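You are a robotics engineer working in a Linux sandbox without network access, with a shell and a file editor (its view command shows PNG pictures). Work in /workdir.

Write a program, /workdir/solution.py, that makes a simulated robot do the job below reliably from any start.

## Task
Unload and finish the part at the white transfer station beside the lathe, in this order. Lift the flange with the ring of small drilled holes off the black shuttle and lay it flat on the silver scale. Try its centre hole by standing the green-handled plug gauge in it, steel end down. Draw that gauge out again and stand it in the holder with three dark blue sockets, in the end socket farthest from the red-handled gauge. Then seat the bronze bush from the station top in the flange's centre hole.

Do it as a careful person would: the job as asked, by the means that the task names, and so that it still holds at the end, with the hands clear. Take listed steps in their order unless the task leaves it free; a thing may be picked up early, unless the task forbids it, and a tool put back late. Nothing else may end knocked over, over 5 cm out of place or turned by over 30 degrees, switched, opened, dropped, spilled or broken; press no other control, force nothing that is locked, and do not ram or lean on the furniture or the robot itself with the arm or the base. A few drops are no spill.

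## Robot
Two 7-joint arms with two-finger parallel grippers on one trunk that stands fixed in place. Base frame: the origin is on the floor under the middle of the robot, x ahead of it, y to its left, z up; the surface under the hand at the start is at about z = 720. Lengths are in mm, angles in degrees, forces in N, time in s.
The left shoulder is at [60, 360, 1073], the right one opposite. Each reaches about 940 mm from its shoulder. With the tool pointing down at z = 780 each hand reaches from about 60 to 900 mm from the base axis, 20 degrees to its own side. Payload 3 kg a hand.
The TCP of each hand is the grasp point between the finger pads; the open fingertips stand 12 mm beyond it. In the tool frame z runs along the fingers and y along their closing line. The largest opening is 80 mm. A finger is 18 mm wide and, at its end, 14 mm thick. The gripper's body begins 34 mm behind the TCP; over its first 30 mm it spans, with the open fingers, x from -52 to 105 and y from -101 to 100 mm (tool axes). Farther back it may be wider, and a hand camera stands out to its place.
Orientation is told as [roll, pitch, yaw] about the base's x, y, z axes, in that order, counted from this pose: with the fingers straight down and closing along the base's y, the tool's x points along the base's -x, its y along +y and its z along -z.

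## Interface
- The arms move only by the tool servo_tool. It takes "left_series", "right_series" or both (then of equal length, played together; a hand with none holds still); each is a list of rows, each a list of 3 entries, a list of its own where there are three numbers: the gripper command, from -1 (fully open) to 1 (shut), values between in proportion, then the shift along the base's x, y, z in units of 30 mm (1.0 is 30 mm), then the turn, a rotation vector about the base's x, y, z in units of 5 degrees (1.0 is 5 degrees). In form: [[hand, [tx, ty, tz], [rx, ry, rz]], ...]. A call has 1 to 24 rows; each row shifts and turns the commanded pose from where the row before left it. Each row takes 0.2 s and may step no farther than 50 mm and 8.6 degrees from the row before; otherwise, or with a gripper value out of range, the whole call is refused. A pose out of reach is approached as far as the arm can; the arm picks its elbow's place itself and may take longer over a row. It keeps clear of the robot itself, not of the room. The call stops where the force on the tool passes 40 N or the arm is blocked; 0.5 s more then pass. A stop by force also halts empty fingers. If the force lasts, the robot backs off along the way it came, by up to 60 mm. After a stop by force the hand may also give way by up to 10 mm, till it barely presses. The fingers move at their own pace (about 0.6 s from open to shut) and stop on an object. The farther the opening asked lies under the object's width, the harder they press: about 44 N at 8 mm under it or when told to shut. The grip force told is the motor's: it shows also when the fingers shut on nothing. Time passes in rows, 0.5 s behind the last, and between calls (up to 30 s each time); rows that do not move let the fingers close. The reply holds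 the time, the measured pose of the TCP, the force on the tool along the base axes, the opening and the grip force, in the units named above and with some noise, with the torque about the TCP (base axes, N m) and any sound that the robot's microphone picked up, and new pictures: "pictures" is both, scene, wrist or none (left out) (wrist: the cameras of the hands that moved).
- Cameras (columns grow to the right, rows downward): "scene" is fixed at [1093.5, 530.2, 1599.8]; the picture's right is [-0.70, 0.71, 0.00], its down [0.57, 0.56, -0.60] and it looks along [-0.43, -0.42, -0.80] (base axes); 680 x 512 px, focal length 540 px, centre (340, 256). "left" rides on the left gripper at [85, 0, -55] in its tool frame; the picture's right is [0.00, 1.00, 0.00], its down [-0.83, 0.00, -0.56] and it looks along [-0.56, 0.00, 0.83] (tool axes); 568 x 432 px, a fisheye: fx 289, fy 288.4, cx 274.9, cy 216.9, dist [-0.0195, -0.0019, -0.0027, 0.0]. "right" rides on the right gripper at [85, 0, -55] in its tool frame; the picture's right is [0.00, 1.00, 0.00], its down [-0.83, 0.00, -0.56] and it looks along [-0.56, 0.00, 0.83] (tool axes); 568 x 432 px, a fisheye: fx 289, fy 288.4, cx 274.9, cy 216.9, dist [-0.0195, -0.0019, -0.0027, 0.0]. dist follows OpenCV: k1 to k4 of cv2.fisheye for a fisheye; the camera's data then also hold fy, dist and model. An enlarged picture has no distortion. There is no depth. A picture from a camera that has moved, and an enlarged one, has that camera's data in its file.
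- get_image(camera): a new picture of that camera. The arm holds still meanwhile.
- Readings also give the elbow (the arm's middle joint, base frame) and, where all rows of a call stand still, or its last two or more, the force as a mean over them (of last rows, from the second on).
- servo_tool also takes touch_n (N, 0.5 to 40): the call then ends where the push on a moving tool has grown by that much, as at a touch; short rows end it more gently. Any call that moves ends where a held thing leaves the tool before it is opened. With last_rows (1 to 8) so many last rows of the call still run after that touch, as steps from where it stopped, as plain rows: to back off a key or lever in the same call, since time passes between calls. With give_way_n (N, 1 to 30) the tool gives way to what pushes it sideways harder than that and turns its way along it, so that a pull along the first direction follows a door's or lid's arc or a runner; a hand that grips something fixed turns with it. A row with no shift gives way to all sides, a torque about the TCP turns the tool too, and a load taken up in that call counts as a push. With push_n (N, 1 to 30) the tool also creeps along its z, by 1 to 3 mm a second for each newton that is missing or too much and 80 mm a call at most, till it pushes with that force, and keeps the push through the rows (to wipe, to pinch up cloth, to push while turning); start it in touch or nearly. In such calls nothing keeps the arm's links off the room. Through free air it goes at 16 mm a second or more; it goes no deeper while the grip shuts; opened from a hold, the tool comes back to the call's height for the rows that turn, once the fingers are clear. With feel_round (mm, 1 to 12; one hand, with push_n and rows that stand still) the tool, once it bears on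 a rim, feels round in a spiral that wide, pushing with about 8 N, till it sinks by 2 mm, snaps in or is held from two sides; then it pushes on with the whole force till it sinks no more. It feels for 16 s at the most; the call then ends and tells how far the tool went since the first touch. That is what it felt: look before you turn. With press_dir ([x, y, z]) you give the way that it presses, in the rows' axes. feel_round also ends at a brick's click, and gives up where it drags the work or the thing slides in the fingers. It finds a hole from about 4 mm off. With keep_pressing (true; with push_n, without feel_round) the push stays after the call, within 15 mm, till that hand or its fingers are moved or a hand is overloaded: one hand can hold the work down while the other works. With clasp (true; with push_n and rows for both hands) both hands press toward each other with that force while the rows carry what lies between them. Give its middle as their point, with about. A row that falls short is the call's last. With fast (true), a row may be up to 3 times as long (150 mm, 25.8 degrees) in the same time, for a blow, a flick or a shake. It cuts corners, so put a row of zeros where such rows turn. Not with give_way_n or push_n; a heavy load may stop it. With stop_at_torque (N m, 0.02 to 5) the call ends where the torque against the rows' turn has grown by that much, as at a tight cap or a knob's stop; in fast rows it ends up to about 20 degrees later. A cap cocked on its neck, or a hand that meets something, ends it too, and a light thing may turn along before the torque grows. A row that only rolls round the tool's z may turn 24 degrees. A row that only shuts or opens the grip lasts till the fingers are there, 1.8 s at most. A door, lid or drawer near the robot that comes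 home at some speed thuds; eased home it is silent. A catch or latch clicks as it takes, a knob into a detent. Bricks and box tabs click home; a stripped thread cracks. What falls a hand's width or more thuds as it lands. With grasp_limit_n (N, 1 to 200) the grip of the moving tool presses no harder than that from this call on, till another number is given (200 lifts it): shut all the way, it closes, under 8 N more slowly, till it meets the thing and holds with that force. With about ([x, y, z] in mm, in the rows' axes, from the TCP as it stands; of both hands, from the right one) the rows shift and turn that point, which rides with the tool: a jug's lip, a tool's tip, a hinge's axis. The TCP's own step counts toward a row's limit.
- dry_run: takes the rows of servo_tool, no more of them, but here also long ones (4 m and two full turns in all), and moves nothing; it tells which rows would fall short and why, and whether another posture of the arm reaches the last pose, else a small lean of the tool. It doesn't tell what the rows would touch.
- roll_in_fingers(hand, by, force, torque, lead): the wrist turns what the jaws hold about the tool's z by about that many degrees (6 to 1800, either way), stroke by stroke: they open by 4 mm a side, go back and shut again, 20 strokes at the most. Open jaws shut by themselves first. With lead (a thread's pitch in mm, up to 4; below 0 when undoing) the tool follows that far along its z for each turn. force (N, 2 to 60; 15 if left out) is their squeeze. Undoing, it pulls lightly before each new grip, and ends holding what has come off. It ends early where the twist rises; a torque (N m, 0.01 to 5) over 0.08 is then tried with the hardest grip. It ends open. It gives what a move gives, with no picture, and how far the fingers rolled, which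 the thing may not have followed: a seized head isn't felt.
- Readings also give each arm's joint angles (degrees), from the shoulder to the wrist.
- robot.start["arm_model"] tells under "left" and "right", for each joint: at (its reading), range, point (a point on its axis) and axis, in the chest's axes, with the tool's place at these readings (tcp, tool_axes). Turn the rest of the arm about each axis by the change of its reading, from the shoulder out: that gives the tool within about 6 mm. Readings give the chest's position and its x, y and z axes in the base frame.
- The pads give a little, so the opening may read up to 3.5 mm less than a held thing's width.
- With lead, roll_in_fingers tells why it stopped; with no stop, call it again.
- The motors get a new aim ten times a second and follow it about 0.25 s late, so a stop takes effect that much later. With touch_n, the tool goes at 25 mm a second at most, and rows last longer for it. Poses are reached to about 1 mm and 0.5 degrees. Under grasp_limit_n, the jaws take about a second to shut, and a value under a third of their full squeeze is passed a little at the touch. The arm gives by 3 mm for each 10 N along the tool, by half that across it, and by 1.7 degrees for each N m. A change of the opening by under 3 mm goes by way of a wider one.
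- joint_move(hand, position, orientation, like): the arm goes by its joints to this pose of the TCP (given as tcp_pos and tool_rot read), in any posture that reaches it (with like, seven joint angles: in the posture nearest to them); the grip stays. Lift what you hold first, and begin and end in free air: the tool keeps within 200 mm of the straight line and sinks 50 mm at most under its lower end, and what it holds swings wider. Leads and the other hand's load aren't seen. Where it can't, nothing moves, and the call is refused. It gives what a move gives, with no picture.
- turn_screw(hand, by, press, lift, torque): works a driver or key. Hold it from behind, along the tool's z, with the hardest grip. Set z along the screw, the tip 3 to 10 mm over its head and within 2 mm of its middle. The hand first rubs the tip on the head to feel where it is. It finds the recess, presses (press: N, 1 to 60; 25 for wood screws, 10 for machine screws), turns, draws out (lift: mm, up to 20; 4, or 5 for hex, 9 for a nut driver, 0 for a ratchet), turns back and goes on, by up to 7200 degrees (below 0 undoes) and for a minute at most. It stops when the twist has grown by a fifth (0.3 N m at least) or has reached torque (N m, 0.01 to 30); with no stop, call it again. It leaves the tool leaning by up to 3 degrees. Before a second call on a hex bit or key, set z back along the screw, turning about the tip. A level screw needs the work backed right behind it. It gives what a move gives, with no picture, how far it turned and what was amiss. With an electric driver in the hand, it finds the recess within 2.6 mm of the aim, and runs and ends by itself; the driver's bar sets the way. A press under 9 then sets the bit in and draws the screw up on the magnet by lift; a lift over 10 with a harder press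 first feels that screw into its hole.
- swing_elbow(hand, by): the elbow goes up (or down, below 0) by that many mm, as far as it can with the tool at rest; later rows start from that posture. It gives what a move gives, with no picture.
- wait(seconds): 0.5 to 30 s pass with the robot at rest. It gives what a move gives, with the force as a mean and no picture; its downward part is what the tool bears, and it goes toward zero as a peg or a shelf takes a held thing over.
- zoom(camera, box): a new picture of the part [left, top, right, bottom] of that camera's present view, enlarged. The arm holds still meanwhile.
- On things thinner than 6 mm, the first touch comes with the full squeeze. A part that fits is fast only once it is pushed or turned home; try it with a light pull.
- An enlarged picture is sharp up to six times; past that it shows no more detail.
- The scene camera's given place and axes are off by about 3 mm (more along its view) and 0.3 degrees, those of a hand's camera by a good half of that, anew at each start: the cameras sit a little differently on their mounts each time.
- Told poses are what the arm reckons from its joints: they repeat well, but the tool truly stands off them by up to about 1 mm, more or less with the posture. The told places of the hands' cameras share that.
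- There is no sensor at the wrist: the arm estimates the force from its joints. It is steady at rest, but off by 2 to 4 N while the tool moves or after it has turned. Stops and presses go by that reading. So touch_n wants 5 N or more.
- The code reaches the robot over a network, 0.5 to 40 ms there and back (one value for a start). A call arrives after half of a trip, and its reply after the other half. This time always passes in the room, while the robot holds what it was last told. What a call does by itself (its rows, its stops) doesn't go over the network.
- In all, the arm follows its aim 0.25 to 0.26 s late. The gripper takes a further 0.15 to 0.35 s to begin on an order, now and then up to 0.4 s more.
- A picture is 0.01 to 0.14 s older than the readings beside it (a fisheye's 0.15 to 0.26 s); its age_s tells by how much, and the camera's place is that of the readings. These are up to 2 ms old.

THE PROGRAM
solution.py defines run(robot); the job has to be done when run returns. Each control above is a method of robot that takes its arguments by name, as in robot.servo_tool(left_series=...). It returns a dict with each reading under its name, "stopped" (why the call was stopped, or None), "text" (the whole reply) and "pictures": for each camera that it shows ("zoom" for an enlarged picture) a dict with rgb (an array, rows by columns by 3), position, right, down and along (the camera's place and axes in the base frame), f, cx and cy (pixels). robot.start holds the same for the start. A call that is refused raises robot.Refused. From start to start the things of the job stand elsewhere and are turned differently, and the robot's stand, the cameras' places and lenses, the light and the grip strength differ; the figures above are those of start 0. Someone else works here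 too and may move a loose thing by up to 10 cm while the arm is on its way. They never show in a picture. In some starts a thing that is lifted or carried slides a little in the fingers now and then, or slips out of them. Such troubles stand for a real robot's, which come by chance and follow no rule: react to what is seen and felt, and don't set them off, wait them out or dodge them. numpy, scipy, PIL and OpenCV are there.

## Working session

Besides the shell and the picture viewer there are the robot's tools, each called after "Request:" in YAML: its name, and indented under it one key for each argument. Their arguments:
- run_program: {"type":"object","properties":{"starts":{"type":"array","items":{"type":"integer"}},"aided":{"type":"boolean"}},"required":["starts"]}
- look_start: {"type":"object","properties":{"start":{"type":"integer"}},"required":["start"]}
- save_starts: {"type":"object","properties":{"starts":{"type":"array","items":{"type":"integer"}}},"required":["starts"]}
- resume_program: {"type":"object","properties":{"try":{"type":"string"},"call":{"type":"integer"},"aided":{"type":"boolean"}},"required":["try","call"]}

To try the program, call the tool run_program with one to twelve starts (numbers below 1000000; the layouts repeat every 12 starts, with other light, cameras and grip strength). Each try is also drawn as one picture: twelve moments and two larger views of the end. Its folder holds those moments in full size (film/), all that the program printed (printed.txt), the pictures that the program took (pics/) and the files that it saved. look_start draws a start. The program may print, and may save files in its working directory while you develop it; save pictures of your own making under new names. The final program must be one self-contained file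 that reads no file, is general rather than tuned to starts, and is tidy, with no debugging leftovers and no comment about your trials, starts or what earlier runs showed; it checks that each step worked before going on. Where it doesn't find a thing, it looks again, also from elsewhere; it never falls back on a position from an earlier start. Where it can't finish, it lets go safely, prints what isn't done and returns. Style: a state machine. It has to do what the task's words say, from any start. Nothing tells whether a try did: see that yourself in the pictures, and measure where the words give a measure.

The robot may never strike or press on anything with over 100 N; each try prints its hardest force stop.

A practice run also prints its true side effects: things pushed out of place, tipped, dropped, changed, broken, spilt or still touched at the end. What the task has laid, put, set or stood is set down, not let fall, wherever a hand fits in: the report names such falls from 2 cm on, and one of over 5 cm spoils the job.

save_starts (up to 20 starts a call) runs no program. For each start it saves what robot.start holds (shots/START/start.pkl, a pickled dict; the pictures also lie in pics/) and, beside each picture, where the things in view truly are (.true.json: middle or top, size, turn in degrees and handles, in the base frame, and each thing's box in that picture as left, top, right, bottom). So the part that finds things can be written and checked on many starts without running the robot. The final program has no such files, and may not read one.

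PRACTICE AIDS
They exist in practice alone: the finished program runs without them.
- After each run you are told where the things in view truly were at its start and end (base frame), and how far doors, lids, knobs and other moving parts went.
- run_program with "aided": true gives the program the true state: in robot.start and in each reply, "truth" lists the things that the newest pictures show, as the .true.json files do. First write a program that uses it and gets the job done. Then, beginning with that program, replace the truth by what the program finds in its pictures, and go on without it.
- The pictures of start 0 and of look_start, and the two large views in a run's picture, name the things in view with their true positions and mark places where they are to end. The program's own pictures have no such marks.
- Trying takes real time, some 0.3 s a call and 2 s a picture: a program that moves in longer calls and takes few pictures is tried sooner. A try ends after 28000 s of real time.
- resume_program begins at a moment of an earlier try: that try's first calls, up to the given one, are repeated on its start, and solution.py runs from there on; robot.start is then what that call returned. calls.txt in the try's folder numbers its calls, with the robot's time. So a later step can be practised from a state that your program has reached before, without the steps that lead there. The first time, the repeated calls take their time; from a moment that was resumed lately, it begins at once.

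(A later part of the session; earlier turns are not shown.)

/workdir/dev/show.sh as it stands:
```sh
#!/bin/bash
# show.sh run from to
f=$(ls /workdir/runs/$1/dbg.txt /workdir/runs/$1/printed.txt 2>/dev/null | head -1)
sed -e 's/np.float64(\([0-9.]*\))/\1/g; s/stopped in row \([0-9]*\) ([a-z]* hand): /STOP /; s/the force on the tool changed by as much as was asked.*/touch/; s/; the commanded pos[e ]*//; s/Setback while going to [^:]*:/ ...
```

Request:
run_program:
  starts: [61,65,66,67,68,69,70,71]
  aided: true

```text
start 61: the program ran to its end; ended at 348 s after 224 calls; force stops 0; side effects: none; picture: runs/040_start61/film.png
truly, at the start (base frame, mm): drilled flange middle [840.0, 149.0, 798.0], turned -90.0 degrees; parts scale middle [783.0, -131.0, 729.0], turned -16.0 degrees; green plug gauge middle [324.0, 179.0, 777.0], turned 142.0 degrees; drilled flange bore top [840.0, 145.0, 783.0], turned -34.0 degrees; left gauge socket top [360.0, 95.0, 728.0], turned -90.0 degrees; bronze bush middle [437.0, -7.0, 734.0], turned 111.0 degrees; socket middle [340.0, 318.0, 734.0], turned -90.0 degrees; red plug gauge middle [360.0, -23.0, 785.0], turned -90.0 degrees; parts scale tare button middle [813.0, -229.0, 739.0], slid to -0.0 (shut 0.0, open 2.0); gauge holder middle [360.0, 37.0, 736.0], turned -90.0 degrees
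truly, at the end (base frame, mm): drilled flange middle [775.0, -135.0, 754.0], turned -121.0 degrees; parts scale middle [783.0, -131.0, 729.0], turned -16.0 degrees; green plug gauge middle [359.0, 96.0, 785.0], turned 140.0 degrees; drilled flange bore top [775.0, -135.0, 738.0], turned -66.0 degrees; left gauge socket top [360.0, 95.0, 728.0], turned -90.0 degrees; bronze bush middle [776.0, -135.0, 753.0], turned 22.0 degrees
truly, parts that move: parts scale tare button slides from 0 (shut) to 2 (open) mm: -0 at the start, -0 to -0 on the way, -0 at the end; shuttle slides from 0 (shut) to 340 (open) mm: 0 at the start, 0 to 0 on the way, 0 at the end; shuttle valve turns from -40 (shut) to 40 (open) degrees: -40 at the start, -40 to -40 on the way, -40 at the end; station air cock turns from 0 (shut) to 90 (open) degrees: 90 at the start, 90 to 90 on the way, 90 at the end
cpu 37 {} ['The job is done.']

start 65: the program ran to its end; ended at 404 s after 261 calls; force stops 0; side effects: none; picture: runs/040_start65/film.png
truly, at the start (base frame, mm): drilled flange middle [790.0, -301.0, 798.0], turned -90.0 degrees; parts scale middle [790.0, -547.0, 729.0], turned -121.0 degrees; green plug gauge middle [375.0, -416.0, 777.0], turned -3.0 degrees; drilled flange bore top [790.0, -305.0, 783.0], turned -34.0 degrees; left gauge socket top [310.0, -375.0, 728.0], turned -90.0 degrees; bronze bush middle [303.0, -649.0, 734.0], turned 18.0 degrees; red plug gauge middle [310.0, -492.0, 785.0], turned -90.0 degrees; gauge holder middle [310.0, -433.0, 736.0], turned -90.0 degrees; socket middle [290.0, -152.0, 734.0], turned -90.0 degrees; parts scale tare button middle [688.0, -549.0, 739.0], slid to -0.0 (shut 0.0, open 2.0)
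truly, at the end (base frame, mm): drilled flange middle [719.0, -531.0, 754.0], turned -10.0 degrees; parts scale middle [716.0, -538.0, 729.0], turned -121.0 degrees; green plug gauge middle [309.0, -374.0, 785.0], turned -40.0 degrees; drilled flange bore top [719.0, -531.0, 738.0], turned 45.0 degrees; left gauge socket top [310.0, -375.0, 728.0], turned -90.0 degrees; bronze bush middle [719.0, -531.0, 753.0], turned 17.0 degrees; parts scale tare button middle [614.0, -540.0, 739.0], slid to -0.0 (shut 0.0, open 2.0); red plug gauge middle [310.0, -492.0, 785.0], turned -90.0 degrees; gauge holder middle [310.0, -433.0, 736.0], turned -90.0 degrees
truly, parts that move: parts scale tare button slides from 0 (shut) to 2 (open) mm: -0 at the start, -0 to -0 on the way, -0 at the end; shuttle slides from 0 (shut) to 340 (open) mm: 0 at the start, 0 to 0 on the way, 0 at the end; shuttle valve turns from -40 (shut) to 40 (open) degrees: -40 at the start, -40 to -40 on the way, -40 at the end; station air cock turns from 0 (shut) to 90 (open) degrees: 90 at the start, 90 to 90 on the way, 90 at the end
cpu 61 {'the scale is not where it was seen.': 1, 'the green gauge is not in the fingers.': 1} ['The job is done.']

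start 66: the program ran to its end; ended at 346 s after 204 calls; force stops 3, the hardest at 40 N; side effects: none; picture: runs/040_start66/film.png
truly, at the start (base frame, mm): drilled flange middle [771.0, 346.0, 798.0], turned -45.0 degrees; parts scale middle [882.0, 168.0, 729.0], turned 126.0 degrees; green plug gauge middle [407.0, 35.0, 777.0], turned -46.0 degrees; drilled flange bore top [774.0, 343.0, 783.0], turned 11.0 degrees; left gauge socket top [457.0, -19.0, 728.0], turned -45.0 degrees; bronze bush middle [658.0, -46.0, 734.0], turned 33.0 degrees; red plug gauge middle [540.0, -101.0, 785.0], turned -45.0 degrees; gauge holder middle [498.0, -60.0, 736.0], turned -45.0 degrees; socket middle [285.0, 125.0, 734.0], turned -45.0 degrees
truly, at the end (base frame, mm): drilled flange middle [873.0, 161.0, 754.0], turned 80.0 degrees; parts scale middle [882.0, 168.0, 729.0], turned 126.0 degrees; green plug gauge middle [694.0, 40.0, 777.0], turned 139.0 degrees; drilled flange bore top [873.0, 161.0, 738.0], turned 135.0 degrees; left gauge socket top [457.0, -19.0, 728.0], turned -45.0 degrees; bronze bush middle [658.0, -46.0, 734.0], turned 33.0 degrees; shuttle middle [771.0, 347.0, 757.0], slid to 0.0 (shut 0.0, open 340.0)
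truly, parts that move: shuttle slides from 0 (shut) to 340 (open) mm: 0 at the start, 0 to 0 on the way, 0 at the end; parts scale tare button slides from 0 (shut) to 2 (open) mm: -0 at the start, -0 to -0 on the way, -0 at the end; shuttle valve turns from -40 (shut) to 40 (open) degrees: -40 at the start, -40 to -40 on the way, -40 at the end; station air cock turns from 0 (shut) to 90 (open) degrees: 90 at the start, 90 to 90 on the way, 90 at the end
cpu 96 {'no hand can take the green gauge there.': 14, 'the holder is not where it was seen.': 1} ['Not done: stand the green gauge in the h']

start 67: the program ran to its end; ended at 381 s after 238 calls; force stops 0; side effects: none; picture: runs/040_start67/film.png
truly, at the start (base frame, mm): drilled flange middle [771.0, 346.0, 798.0], turned -45.0 degrees; parts scale middle [928.0, 151.0, 729.0], turned 129.0 degrees; green plug gauge middle [324.0, 58.0, 777.0], turned -6.0 degrees; drilled flange bore top [774.0, 343.0, 783.0], turned 11.0 degrees; left gauge socket top [468.0, -29.0, 728.0], turned -45.0 degrees; bronze bush middle [395.0, 19.0, 734.0], turned -76.0 degrees; red plug gauge middle [551.0, -112.0, 785.0], turned -45.0 degrees; gauge holder middle [509.0, -70.0, 736.0], turned -45.0 degrees; socket middle [296.0, 115.0, 734.0], turned -45.0 degrees; shuttle middle [770.0, 347.0, 757.0], slid to 0.0 (shut 0.0, open 340.0)
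truly, at the end (base frame, mm): drilled flange middle [880.0, 165.0, 754.0], turned 84.0 degrees; parts scale middle [928.0, 151.0, 729.0], turned 129.0 degrees; green plug gauge middle [467.0, -28.0, 785.0], turned -95.0 degrees; drilled flange bore top [880.0, 165.0, 738.0], turned 139.0 degrees; left gauge socket top [468.0, -29.0, 728.0], turned -45.0 degrees; bronze bush middle [880.0, 165.0, 753.0], turned 23.0 degrees; shuttle middle [770.0, 347.0, 757.0], slid to 0.0 (shut 0.0, open 340.0)
truly, parts that move: shuttle slides from 0 (shut) to 340 (open) mm: 0 at the start, 0 to 0 on the way, 0 at the end; parts scale tare button slides from 0 (shut) to 2 (open) mm: -0 at the start, -0 to -0 on the way, -0 at the end; station air cock turns from 0 (shut) to 90 (open) degrees: 90 at the start, 90 to 90 on the way, 90 at the end; shuttle valve turns from -40 (shut) to 40 (open) degrees: -40 at the start, -40 to -40 on the way, -40 at the end
cpu 30 {'the bush or something near it is not where it was seen.': 1} ['The job is done.']

start 68: the program ran to its end; ended at 629 s after 391 calls; force stops 0; side effects: none; picture: runs/040_start68/film.png
truly, at the start (base frame, mm): drilled flange middle [840.0, 149.0, 798.0], turned -90.0 degrees; parts scale middle [756.0, -110.0, 729.0], turned 156.0 degrees; green plug gauge middle [357.0, 176.0, 777.0], turned 44.0 degrees; drilled flange bore top [840.0, 145.0, 783.0], turned -34.0 degrees; left gauge socket top [360.0, 106.0, 728.0], turned -90.0 degrees; bronze bush middle [390.0, -195.0, 734.0], turned 70.0 degrees; red plug gauge middle [360.0, -12.0, 785.0], turned -90.0 degrees; gauge holder middle [360.0, 48.0, 736.0], turned -90.0 degrees; parts scale tare button middle [741.0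, -9.0, 739.0], slid to -0.0 (shut 0.0, open 2.0); socket middle [340.0, 329.0, 734.0], turned -90.0 degrees; shuttle middle [840.0, 150.0, 757.0], slid to 0.0 (shut 0.0, open 340.0)
truly, at the end (base frame, mm): drilled flange middle [762.0, -111.0, 754.0], turned -124.0 degrees; parts scale middle [756.0, -110.0, 729.0], turned 156.0 degrees; green plug gauge middle [360.0, 106.0, 785.0], turned 80.0 degrees; drilled flange bore top [762.0, -111.0, 738.0], turned -69.0 degrees; left gauge socket top [360.0, 106.0, 728.0], turned -90.0 degrees; bronze bush middle [762.0, -111.0, 753.0], turned 102.0 degrees
truly, parts that move: parts scale tare button slides from 0 (shut) to 2 (open) mm: -0 at the start, -0 to -0 on the way, -0 at the end; shuttle slides from 0 (shut) to 340 (open) mm: 0 at the start, 0 to 0 on the way, 0 at the end; shuttle valve turns from -40 (shut) to 40 (open) degrees: -40 at the start, -40 to -40 on the way, -40 at the end; station air cock turns from 0 (shut) to 90 (open) degrees: 90 at the start, 90 to 90 on the way, 90 at the end
cpu 104 {'the scale is not where it was seen.': 4, 'the arm did not get through (stopped in row 17 (right hand):': 1, 'the green gauge seems to have been moved.': 7} ['The job is done.']

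start 69: the program ran to its end; ended at 264 s after 174 calls; force stops 0; side effects: none; picture: runs/040_start69/film.png
truly, at the start (base frame, mm): drilled flange middle [771.0, 346.0, 798.0], turned -45.0 degrees; parts scale middle [810.0, 101.0, 729.0], turned 109.0 degrees; green plug gauge middle [356.0, 101.0, 777.0], turned 7.0 degrees; drilled flange bore top [774.0, 343.0, 783.0], turned 11.0 degrees; left gauge socket top [468.0, -29.0, 728.0], turned -45.0 degrees; bronze bush middle [603.0, -47.0, 734.0], turned -150.0 degrees; red plug gauge middle [551.0, -112.0, 785.0], turned -45.0 degrees; gauge holder middle [509.0, -70.0, 736.0], turned -45.0 degrees; shuttle middle [770.0, 347.0, 757.0], slid to 0.0 (shut 0.0, open 340.0)
truly, at the end (base frame, mm): drilled flange middle [805.0, 104.0, 754.0], turned 14.0 degrees; parts scale middle [810.0, 101.0, 729.0], turned 109.0 degrees; green plug gauge middle [467.0, -29.0, 785.0], turned 5.0 degrees; drilled flange bore top [805.0, 104.0, 738.0], turned 69.0 degrees; left gauge socket top [468.0, -29.0, 728.0], turned -45.0 degrees; bronze bush middle [805.0, 104.0, 753.0], turned -97.0 degrees; shuttle middle [770.0, 347.0, 757.0], slid to 0.0 (shut 0.0, open 340.0)
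truly, parts that move: shuttle slides from 0 (shut) to 340 (open) mm: 0 at the start, 0 to 0 on the way, 0 at the end; parts scale tare button slides from 0 (shut) to 2 (open) mm: -0 at the start, -0 to -0 on the way, -0 at the end; jog handwheel turns from 0 (shut) to 360 (open) degrees: 0 at the start, 0 to 0 on the way, 0 at the end; station air cock turns from 0 (shut) to 90 (open) degrees: 90 at the start, 90 to 90 on the way, 90 at the end; shuttle valve turns from -40 (shut) to 40 (open) degrees: -40 at the start, -40 to -40 on the way, -40 at the end
cpu 28 {} ['The job is done.']

start 70: the program ran to its end; ended at 292 s after 190 calls; force stops 0; side effects: none; picture: runs/040_start70/film.png
truly, at the start (base frame, mm): drilled flange middle [840.0, 149.0, 798.0], turned -90.0 degrees; parts scale middle [716.0, -42.0, 729.0], turned 69.0 degrees; green plug gauge middle [350.0, 192.0, 777.0], turned 29.0 degrees; drilled flange bore top [840.0, 145.0, 783.0], turned -34.0 degrees; left gauge socket top [328.0, 50.0, 728.0], turned -90.0 degrees; bronze bush middle [599.0, -205.0, 734.0], turned 24.0 degrees; socket middle [308.0, 270.0, 734.0], turned -90.0 degrees; parts scale tare button middle [816.0, -22.0, 739.0], slid to -0.0 (shut 0.0, open 2.0); shuttle middle [840.0, 150.0, 757.0], slid to 0.0 (shut 0.0, open 340.0); red plug gauge middle [328.0, -66.0, 785.0], turned -91.0 degrees
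truly, at the end (base frame, mm): drilled flange middle [711.0, -41.0, 754.0], turned -142.0 degrees; parts scale middle [716.0, -42.0, 729.0], turned 69.0 degrees; green plug gauge middle [328.0, 50.0, 785.0], turned -40.0 degrees; drilled flange bore top [711.0, -41.0, 738.0], turned -87.0 degrees; left gauge socket top [328.0, 50.0, 728.0], turned -90.0 degrees; bronze bush middle [711.0, -41.0, 753.0], turned 46.0 degrees
truly, parts that move: parts scale tare button slides from 0 (shut) to 2 (open) mm: -0 at the start, -0 to -0 on the way, -0 at the end; shuttle slides from 0 (shut) to 340 (open) mm: 0 at the start, 0 to 0 on the way, 0 at the end; station air cock turns from 0 (shut) to 90 (open) degrees: 90 at the start, 90 to 90 on the way, 90 at the end; shuttle valve turns from -40 (shut) to 40 (open) degrees: -40 at the start, -40 to -40 on the way, -40 at the end
cpu 36 {} ['The job is done.']

start 71: the program ran to its end; ended at 426 s after 257 calls; force stops 0; side effects: none; picture: runs/040_start71/film.png
truly, at the start (base frame, mm): drilled flange middle [840.0, 149.0, 798.0], turned -90.0 degrees; parts scale middle [798.0, -116.0, 729.0], turned -76.0 degrees; green plug gauge middle [357.0, 186.0, 777.0], turned -169.0 degrees; drilled flange bore top [840.0, 145.0, 783.0], turned -34.0 degrees; left gauge socket top [360.0, 111.0, 728.0], turned -90.0 degrees; bronze bush middle [437.0, -166.0, 734.0], turned -159.0 degrees; socket middle [340.0, 335.0, 734.0], turned -90.0 degrees; parts scale tare button middle [727.0, -190.0, 739.0], slid to -0.0 (shut 0.0, open 2.0); red plug gauge middle [360.0, -7.0, 785.0], turned -90.0 degrees; gauge holder middle [360.0, 53.0, 736.0], turned -90.0 degrees
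truly, at the end (base frame, mm): drilled flange middle [787.0, -114.0, 754.0], turned -131.0 degrees; parts scale middle [798.0, -116.0, 729.0], turned -76.0 degrees; green plug gauge middle [360.0, 111.0, 785.0], turned -142.0 degrees; drilled flange bore top [787.0, -114.0, 738.0], turned -76.0 degrees; left gauge socket top [360.0, 111.0, 728.0], turned -90.0 degrees; bronze bush middle [787.0, -114.0, 753.0], turned -119.0 degrees
truly, parts that move: parts scale tare button slides from 0 (shut) to 2 (open) mm: -0 at the start, -0 to -0 on the way, -0 at the end; shuttle slides from 0 (shut) to 340 (open) mm: 0 at the start, 0 to 0 on the way, 0 at the end; shuttle valve turns from -40 (shut) to 40 (open) degrees: -40 at the start, -40 to -40 on the way, -40 at the end; station air cock turns from 0 (shut) to 90 (open) degrees: 90 at the start, 90 to 90 on the way, 90 at the end
cpu 52 {'the bush or something near it is not where it was seen.': 1} ['The job is done.']
```

```bash
cd /workdir/dev; bash show.sh 040_start66 | grep "holder \[\|red gauge\|SETBACK\|missing\|Done\|STOP the\|way cost" | uniq | head -30 | cut -c1-170; echo; bash show.sh 040_start68 | grep "scale \[\|holder \[\|red gauge\|review.*G \[\|SETBACK\|missing\|Done\|STOP the\|scale ok" | uniq | head -40 | cut -c1-170
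```

```text
 review #6: red gauge [539.2 -101.8 785.5] tilt 0.0 err [-0.8 -0.8 0.5] tt 0 g1.3
 review #6: holder [457.2 -19.7 736.5] tilt 0.0 err [-40.8 40.3 0.5] tt 0 g1.2
Done: lay the flange on the scale.
 review #38: holder [456.9 -19. 736.5] tilt 0.0 err [-41.1 41. 0.5] tt 0 g1.2
 review #49: holder [456.2 -18.6 736.5] tilt 0.0 err [-41.8 41.4 0.5] tt 0 g0.9
Done: stand the G in the flange's centre hole.
 way cost inf of 5 (0.7s)
 way cost inf of 4 (0.7s)
 way cost inf of 5 (0.8s)
 way cost inf of 4 (0.6s)
SETBACK no hand can take the G there.
 review #90: holder [539.2 -100.4 736.5] tilt 0.0 err [41.2 -40.4 0.5] tt 0 g1.3
 review #117: now missing {'holder'}
SETBACK the holder is not where it was seen.
 review #127: holder [457.2 -21.6 736.5] tilt 0.0 err [-40.8 38.4 0.5] tt 0 g1.9
 way cost inf of 1 (0.5s)
SETBACK no hand can take the G there.
 review #128: holder [456.6 -21.5 736.5] tilt 0.0 err [-41.4 38.5 0.5] tt 0 g1.9
 way cost inf of 1 (0.4s)
SETBACK no hand can take the G there.
 review #129: holder [456.9 -21.6 736.5] tilt 0.0 err [-41.1 38.4 0.5] tt 0 g1.9
 way cost inf of 1 (0.5s)
SETBACK no hand can take the G there.
 review #142: holder [534.2 -101.4 736.5] tilt 0.0 err [36.2 -41.4 0.5] tt 0 g1.3
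 review #146: holder [457.3 -21.8 736.5] tilt 0.0 err [-40.7 38.2 0.5] tt 0 g1.9
 review #147: holder [453. -19. 736.5] tilt 0.0 err [-45. 41. 0.5] tt 0 g1.1
 way cost inf of 1 (0.5s)
SETBACK no hand can take the G there.
 review #155: holder [457.3 -21.7 736.5] tilt 0.0 err [-40.7 38.3 0.5] tt 0 g1.9
 way cost inf of 1 (0.4s)

 review #6: scale [759.4 -112.9 729. ] tilt 0.0 err [3.4 -2.9 0. ] tt 0 g1.5
 review #6: red gauge [358.9 -15.9 785.5] tilt 0.0 err [-1.1 -3.9 0.5] tt 0 g1.4
 review #6: G [357.6 172. 777.5] tilt 0.0 err [0.6 -4. 0.5] tt 0 g1.4
 review #6: holder [361.8 44.6 736.5] tilt 0.0 err [1.8 -3.4 0.5] tt 0 g1.4
 review #28: scale [771. -108.1 729. ] tilt 0.0 err [15. 1.9 0. ] tt 0 g1.7
 review #28: red gauge [377.3 -10. 785.5] tilt 0.0 err [17.3 2. 0.5] tt 0 g2.3
== #35 t=54 cpu=9 check_scale [flange -> scale] left at [723.6 -65. 766.1 -0.5 0.1 -133.9] w 75.0
SETBACK the scale is not where it was seen.
 review #43: scale [771. -108.1 729. ] tilt 0.0 err [15. 1.9 0. ] tt 0 g1.7
 review #43: red gauge [377.9 -10.1 785.5] tilt 0.0 err [17.9 1.9 0.5] tt 0 g2.3
 review #48: red gauge [378. -10.1 785.5] tilt 0.0 err [18. 1.9 0.5] tt 0 g2.3
 review #48: holder [379.6 107.6 736.5] tilt 0.0 err [19.6 59.6 0.5] tt 0 g2.3
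 review #49: red gauge [374. -9.9 785.5] tilt 0.0 err [14. 2.1 0.5] tt 0 g1.6
== #55 t=80 cpu=13 check_scale [flange -> scale] left at [723.3 -65. 765.7 -0.4 0.4 -133.7] w 75.0
SETBACK the scale is not where it was seen.
 review #63: scale [770.8 -107.4 729. ] tilt 0.0 err [14.8 2.6 0. ] tt 0 g1.7
 review #69: red gauge [373. -11.1 785.5] tilt 0.0 err [13. 0.9 0.5] tt 0 g1.6
== #74 t=102 cpu=17 check_scale [flange -> scale] left at [723.5 -73.7 766.2 -0.3 0.3 -124.2] w 75.0
SETBACK the scale is not where it was seen.
 review #82: scale [770.7 -107.4 729. ] tilt 0.0 err [14.7 2.6 0. ] tt 0 g1.7
 review #86: red gauge [372.3 -11.4 785.5] tilt 0.0 err [12.3 0.6 0.5] tt 0 g1.6
== #93 t=123 cpu=20 check_scale [flange -> scale] left at [722.8 -73.2 766.4 -0.2 0.5 -124. ] w 75.0
SETBACK the scale is not where it was seen.
 review #101: scale [770.7 -107.2 729. ] tilt 0.0 err [14.7 2.8 0. ] tt 0 g1.7
 review #104: red gauge [373. -11.9 785.5] tilt 0.0 err [13. 0.1 0.5] tt 0 g1.6
== #110 t=142 cpu=23 check_scale [flange -> scale] left at [723. -73.9 765.9 -0.5 0.4 -124.2] w 75.0
 scale ok [0.48]
 review #119: scale [758.7 -112.2 729. ] tilt 0.0 err [2.7 -2.2 0. ] tt 0 g1.2
Done: lay the flange on the scale.
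 review #127: red gauge [360. -10.1 785.5] tilt 0.0 err [-0. 1.9 0.5] tt 0 g1.3
 review #127: holder [360. 48.5 736.5] tilt 0.0 err [-0. 0.5 0.5] tt 0 g1.2
Done: stand the G in the flange's centre hole.
 inspect #194 holder [360.1 48.4 736.5] tilt 0.0 err [0.1 0.4 0.5] tt 0 [0.9]
 inspect #200 holder [360.4 48.4 736.5] tilt 0.0 err [0.4 0.4 0.5] tt 0 [0.9]
 inspect #209 holder [360.5 48.4 736.5] tilt 0.0 err [0.5 0.4 0.5] tt 0 [0.91]
Done: stand the G in the holder.
 review #229: G [379. 107.5 785.5] tilt 0.0 err [19. 1.5 0.5] tt 0 g2.3
 #233 right [762.6 -105.9 806.1 0.2 4.2 -69.9] F [-1.9 -0.3 1.6] w 29.7 STOP the held thing left the toolis now the measured one 
SETBACK the arm did not get through (STOP the held thing left the toolis now the measured one).
Done: seat the bush in the flange.
```

```bash
cd /workdir/dev; wc -l src/*; cat src/40_bench*
```

```text
  176 src/10_geometry.py
  254 src/20_vision.py
  157 src/30_models.py
  283 src/40_bench.py
  215 src/50_planning.py
  129 src/60_robot.py
  301 src/70_handling.py
  569 src/80_job.py
 2084 total
# ---------------------------------------------------------------- finding things

# Freedoms: how far a thing may be off its place, along and about its own axes.
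STANDING, LYING, LOOSE = (8, 8, 0, 0, 0, 8), (0, 8, 8, 20, 0, 0), (8, 8, 8, 8, 8, 8)
SETTLED, PINCHED = (3, 3, 0, 0, 0, 8), (3, 2, 3, 1, 4, 8)
KEEP_SCORE, FIND_SCORE, SURE_SCORE, CLOSE_SCORE = 0.42, 0.58, 0.72, 0.86
QUARTERS = np.arange(0, 360, 90)


def outline_points(name, place):
    return carry_points(place, MODELS[name].shape.outline(np.array([1e3, 0, 1e3]))[:, :3])


def bounds(name, place):
    """The middle and radius of a sphere round a thing's outline."""
    points = outline_points(name, place)
    middle = (points.min(axis=0) + points.max(axis=0)) / 2
    return middle, np.linalg.norm(points - middle, axis=1).max()


def middle_of(name, place):
    return bounds(name, place)[0]


def tipped(point, height, yaw, tilt):
    """The frame of a tilted thing, given the point of its axis at that height over its foot."""
    return frame(point) @ spin(yaw) @ frame(np.zeros(3), turn([0, tilt, 0])) @ frame(-UP * height)


def leaning(places):
    """Each level place of the flange, and the same with its rim dipped to four sides."""
    return [place @ turned_about(UP * FLANGE_TOP, turn(lean))
            for place in places for lean in [np.zeros(3), *(13 * heading(QUARTERS))]]


def is_level(place):
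    return abs(wrap(slant(axis_of(place)), 180)) < 0.01


def freedom_of(name, place):
    """How a thing at rest may be off its place without leaving the surface under it."""
    if name == BUSH and abs(slant(axis_of(place)) - BUSH_LIE) < 3:
        return LYING
    return STANDING if is_level(place) else LOOSE


def sockets(holder):
    return holder @ frame([[x, 0, SOCKET_FLOOR] for x in SOCKET_PITCH * np.arange(-1, 2)])


class Bench:
    """What is known of the station and of the things on it.

    A missing thing has to be seen again before it is used.  Till then its last place, if it
    has one, is still kept clear of.  The grain tells how finely a place was seen.
    """

    def __init__(self):
        self.station = None
        self.places = {}
        self.grains = {}
        self.last_seen = {}
        self.missing = set(MODELS)

    def fixed(self, solids):
        return [] if self.station is None else placed(solids, self.station)

    def things(self, *without):
        return [solid for name, place in self.places.items() if name not in without
                for solid in placed(MODELS[name].solids, place)]

    def solids(self, *without):
        return self.fixed(STATION_SOLIDS) + self.things(*without)

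    def obstacles(self, *without):
        rims = [FLANGE_RIM.within(self.places[FLANGE])] if FLANGE in self.places.keys() - without else []
        return self.fixed(STATION_FLOORS + KEEP_OUT) + self.solids(*without) + rims

    def holes(self):
        """The places where a plug can stand inside another thing."""
        holes = list(sockets(self.places[HOLDER])) if HOLDER in self.places else []
        return holes + ([self.places[FLANGE]] if FLANGE in self.places else [])

    def note(self, name, place, grain=np.inf):
        """Take note of a place.  A flange that is nearly flat on the scale is flat on it."""
        gap = origin_of(place)[2] - STATION_TOP - SCALE_TOP
        if name == FLANGE and slant(axis_of(place)) < 4 and abs(gap) < 4:
            place = frame(origin_of(place) + BORE_MOUTH * (axis_of(place) - UP) - gap * UP)
        self.places[name], self.grains[name] = place, grain
        self.last_seen[name] = middle_of(name, place)
        self.missing.discard(name)

    def forget(self, name, point):
        self.places.pop(name, None)
        self.last_seen[name] = point
        self.missing.add(name)

    def over_station(self, point):
        x, y, _ = (point - origin_of(self.station)) @ self.station[:3, :3]
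        return STATION_X[0] - 15 < x < STATION_X[1] + 15 and STATION_Y[0] - 15 < y < STATION_Y[1] + 25

    def find_station(self, views):
        """Look for the flange, and round it for the station's edges."""
        shape = MODELS[FLANGE].shape
        level = frame(UP * (STATION_TOP + SHUTTLE_PIN))
        for view in views:
            for guess in leaning(sweep(view, shape, level, (0, 1150), (-1100, 1100), [0], 6.0, 5)):
                flange = fit_shape([view], shape, guess, (12, 12, 0, 12, 12, 0), 18)
                if flange.score < FIND_SCORE:
                    continue
                plane = frame([*origin_of(flange.frame)[:2], STATION_TOP])
                for place in sweep(view, STATION, plane, (-40, 40), (-40, 40), np.arange(0, 360, 1.5), 5.0, 2):
                    fit = fit_shape(views, STATION, place, STANDING, 14)
                    if fit.score > KEEP_SCORE:
                        self.station = fit.frame
                        self.note(FLANGE, flange.frame)
                        return True
        return False

    def fit_station(self, views, freedom):
        views = [view.toward(origin_of(self.station), 2000, self.things()) for view in views]
        return fit_shape(views, STATION, self.station, freedom, 12)

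    def measure(self, views, name, guess, reach, freedom=None):
        """Fit a thing near a guess; the score counts its paint too."""
        model = MODELS[name]
        middle, radius = bounds(name, guess)
        views = [view.toward(middle, radius, self.solids(name)) for view in views]
        place, score = fit_shape(views, model.shape, guess, freedom or freedom_of(name, guess), reach)
        if model.paint is None:
            return Fit(place, score)
        view = views[0]
        spots = carry_points(place, model.spots)
        columns, rows = np.rint(view.pixels(spots[view.sees(spots)])).astype(int).T
        share = model.paint.shows(view.hsv[rows, columns]).sum() / max(len(rows), 1)
        if view.grain(middle) > 0.75:
            # A coarse view does not tell how far off a small thing is.
            found = middle_of(name, place)
            place = frame(view.at_height(view.pixels(found), middle[2]) - found) @ place
        return Fit(place, score * min(1.0, share / 0.8))

    def exposure(self, view, name, place):
        """The share of a thing that the view would show."""
        view = view.toward(*bounds(name, place), self.solids(name))
        return view.sees(outline_points(name, place)).mean()

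    def landings(self, view, name, place):
        """A place on the station top, and those along its line of sight that rest on other things."""
        hull = carry_points(place, MODELS[name].hull)
        sight = view.eye - hull.mean(axis=0)
        shifts = np.outer(np.arange(3.0, 70.0, 2.0), sight / max(sight[2], 1.0))
        gaps = [solid.distance(hull + shifts[:, None]).min(axis=1)
                for solid in self.fixed(STATION_FLOORS) + self.solids(name)]
        free = np.min(gaps, axis=0) > -1.0
        return [place, *(frame(shifts[1:][free[1:] & ~free[:-1]]) @ place)]

    def patches(self, view, name, height):
        """Patches of a thing's paint over the station, as points at that height above it."""
        patches = [view.at_height(blob, STATION_TOP + height) for blob in blobs(view, MODELS[name].paint)]
        return [points for points in patches if self.over_station(points.mean(axis=0))]

    def scale_guesses(self, view, anywhere):
        """Near where it was, the scale may be half hidden; so more places are tried there."""
        guesses = list(itertools.islice((place for place in anywhere if self.plausible(view, SCALE, place)), 4))
        if SCALE in self.places:
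            for yaws in np.arange(-14, 166, 4).reshape(5, -1):
                guesses += sweep(view, MODELS[SCALE].shape, self.places[SCALE], (-120, 120), (-120, 120), yaws, 3.5, 2)
        return [place @ spin(flip) for place in guesses for flip in (0, 180)]

    def upright_guesses(self, view, name):
        def swept(height, yaws, cell, count):
            plane = self.station @ frame(UP * height)
            return sweep(view, MODELS[name].shape, plane, STATION_X, STATION_Y, yaws, cell, count)

        if name == FLANGE:
            return [place for height in (SHUTTLE_PIN, SCALE_TOP, 0) for place in swept(height, [0], 6.0, 2)]
        if name == SCALE:
            return self.scale_guesses(view, swept(0, np.arange(0, 360, 4), 3.5, 30))
        if name == HOLDER:
            return swept(0, np.arange(0, 180, 6), 3.0, 5)
        guesses = self.holes()
        if name == BUSH:
            return guesses + swept(0, [0], 2.0, 3)
        foot = SOCKET_FLOOR if name == RED_GAUGE else 0.0
        for height, sense in ((GAUGE_TOP, 1), (PLUG_TOP, -1)):
            for blob in blobs(view, MODELS[name].paint)[:8]:
                points = view.at_height(blob, STATION_TOP + foot + height)
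                away = sense * apart(points, view.eye)
                end = points[away > away.max() - 2 * HANDLE_RADIUS].mean(axis=0)
                guesses.append(frame(end - UP * height))
        return guesses

    def fallen_guesses(self, view, name, upright):
        if name == FLANGE:
            return [place for place in leaning(upright[:4]) if not is_level(place)]
        guesses = [place for place in upright if name == GAUGE and origin_of(place)[2] < STATION_TOP + 1]
        patches = [points for points in self.patches(view, name, PLUG_RADIUS)
                   if 12 < np.ptp(points, axis=0).max() < (135 if name == GAUGE else 70)]
        for points in patches[:3]:
            middle = points.mean(axis=0)
            if name == GAUGE:
                yaw = bearing(np.linalg.eigh(np.cov(points.T))[1][:, -1])
                guesses += [tipped(middle - UP * 3.5, (PLUG_TOP + GAUGE_TOP) / 2, yaw + flip, GAUGE_LIE)
                            for flip in (0, 180)]
            else:
                guesses += [tipped(middle + UP * 1.5, BUSH_TOP / 2, yaw, BUSH_LIE) for yaw in range(0, 360, 30)]
                guesses += [tipped(middle, BUSH_TOP / 2, 0, tilt) for tilt in (0, 180)]
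        guesses = [place for guess in guesses if self.over_station(origin_of(guess))
                   for place in self.landings(view, name, guess)]
        if name == BUSH and FLANGE in self.places:
            mouth = origin_of(self.places[FLANGE]) + UP * BORE_MOUTH
            guesses += [tipped(mouth + UP * 6, 8, yaw, tilt) for yaw in range(0, 360, 40) for tilt in (20, 42)]
        return guesses

    def plausible(self, view, name, place):
        """Whether a thing could be there: over the station, inside nothing else, and in sight."""
        hull = carry_points(place, MODELS[name].hull)
        solids = self.fixed(STATION_SOLIDS)
        in_hole = any(apart(origin_of(hole), origin_of(place)) < 9 for hole in self.holes())
        if name in CARRIED and not (in_hole and slant(axis_of(place)) < 60):
            solids += self.fixed(STATION_FLOORS) + self.things(name, *self.missing)
        gaps = np.min([solid.distance(hull + 8 * UP) for solid in solids], axis=0)
        return (self.over_station(hull.mean(axis=0)) and np.mean(gaps < -2) < 0.06
                and self.exposure(view, name, place) > (0.25 if name == SCALE else 0.45))

    def best_of(self, view, name, guesses):
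        fits = [self.measure([view], name, guess, 18 if name == FLANGE else 7)
                for guess in guesses if self.plausible(view, name, guess)]
        fits = [self.measure([view], name, fit.frame, 4) for fit in fits if fit.score > FIND_SCORE / 2]
        return best_fit(fit for fit in fits if fit.score > FIND_SCORE and self.plausible(view, name, fit.frame))

    def discover(self, view, name):
        """Look for a thing anywhere on the station, first as it should stand, then as it may have fallen."""
        upright = self.upright_guesses(view, name)
        fit = self.best_of(view, name, upright)
        if name in CARRIED and fit.score < CLOSE_SCORE:
            fit = unless_outdone(fit, self.best_of(view, name, self.fallen_guesses(view, name, upright)), 0.1)
        return fit

    def track(self, views, name, place, reach=8, freedom=None):
        """Fit a thing where it should be, at those turns in which it looks much the same."""
        turns = {GAUGE: (0, 20, -20), SCALE: (0, 180)}.get(name, (0,))
        fit = best_fit(self.measure(views, name, place @ spin(angle), reach, freedom) for angle in turns)
        return best_fit([fit, *(self.measure(views, name, guess, 2, freedom) for guess in (fit.frame, place))])

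    def examine(self, view, name, place):
        """Fit a thing in a close view; where that goes poorly, try it aside, tilted, nearer and farther."""
        fit = self.track([view], name, place, 5)
        if fit.score > CLOSE_SCORE or name not in CARRIED:
            return fit
        beside = best_fit(self.track([view], name, aside @ place, 5) for aside in frame(4 * heading(QUARTERS)))
        fit = unless_outdone(fit, beside, 0.05)
        sight = unit(middle_of(name, fit.frame) - view.eye)
        loose = best_fit(self.track([view], name, frame(sight * shift) @ fit.frame, 5, LOOSE)
                         for shift in ((0,) if name == FLANGE else (0, -10, 10, -22, 22)))
        return unless_outdone(fit, loose, 0.2 if name == FLANGE else 0.1)

    def has_moved(self, view, name, place):
        """Whether a view that shows a thing at this place contradicts its known place."""
        known = self.places[name]
        middles = np.array([middle_of(name, known), middle_of(name, place)])
        return (np.linalg.norm(np.diff(view.pixels(middles), axis=0)) > 4 + 3 / view.grain(middles[0])
                or (axis_of(known) @ axis_of(place) < 0.9 and view.grain(middles[0]) < 1.3))

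    def review(self, view, names):
        """Bring the things' places up to date with a view."""
        for name in names:
            lost = name in self.missing
            fit = NO_FIT
            if name in self.places and self.exposure(view, name, self.places[name]) > (0.4 if lost else 0.6):
                fit = self.track([view], name, self.places[name])
            elif not lost:
                continue
            if fit.score < SURE_SCORE:
                fit = unless_outdone(fit, self.discover(view, name), 0.05 if lost else 0.15)
            grain = view.grain(origin_of(fit.frame))
            if fit.score > (FIND_SCORE if lost else KEEP_SCORE):
                if lost or grain < self.grains[name] or self.has_moved(view, name, fit.frame):
                    self.note(name, fit.frame, grain)
            elif grain < 1.5:
                self.missing.add(name)
```

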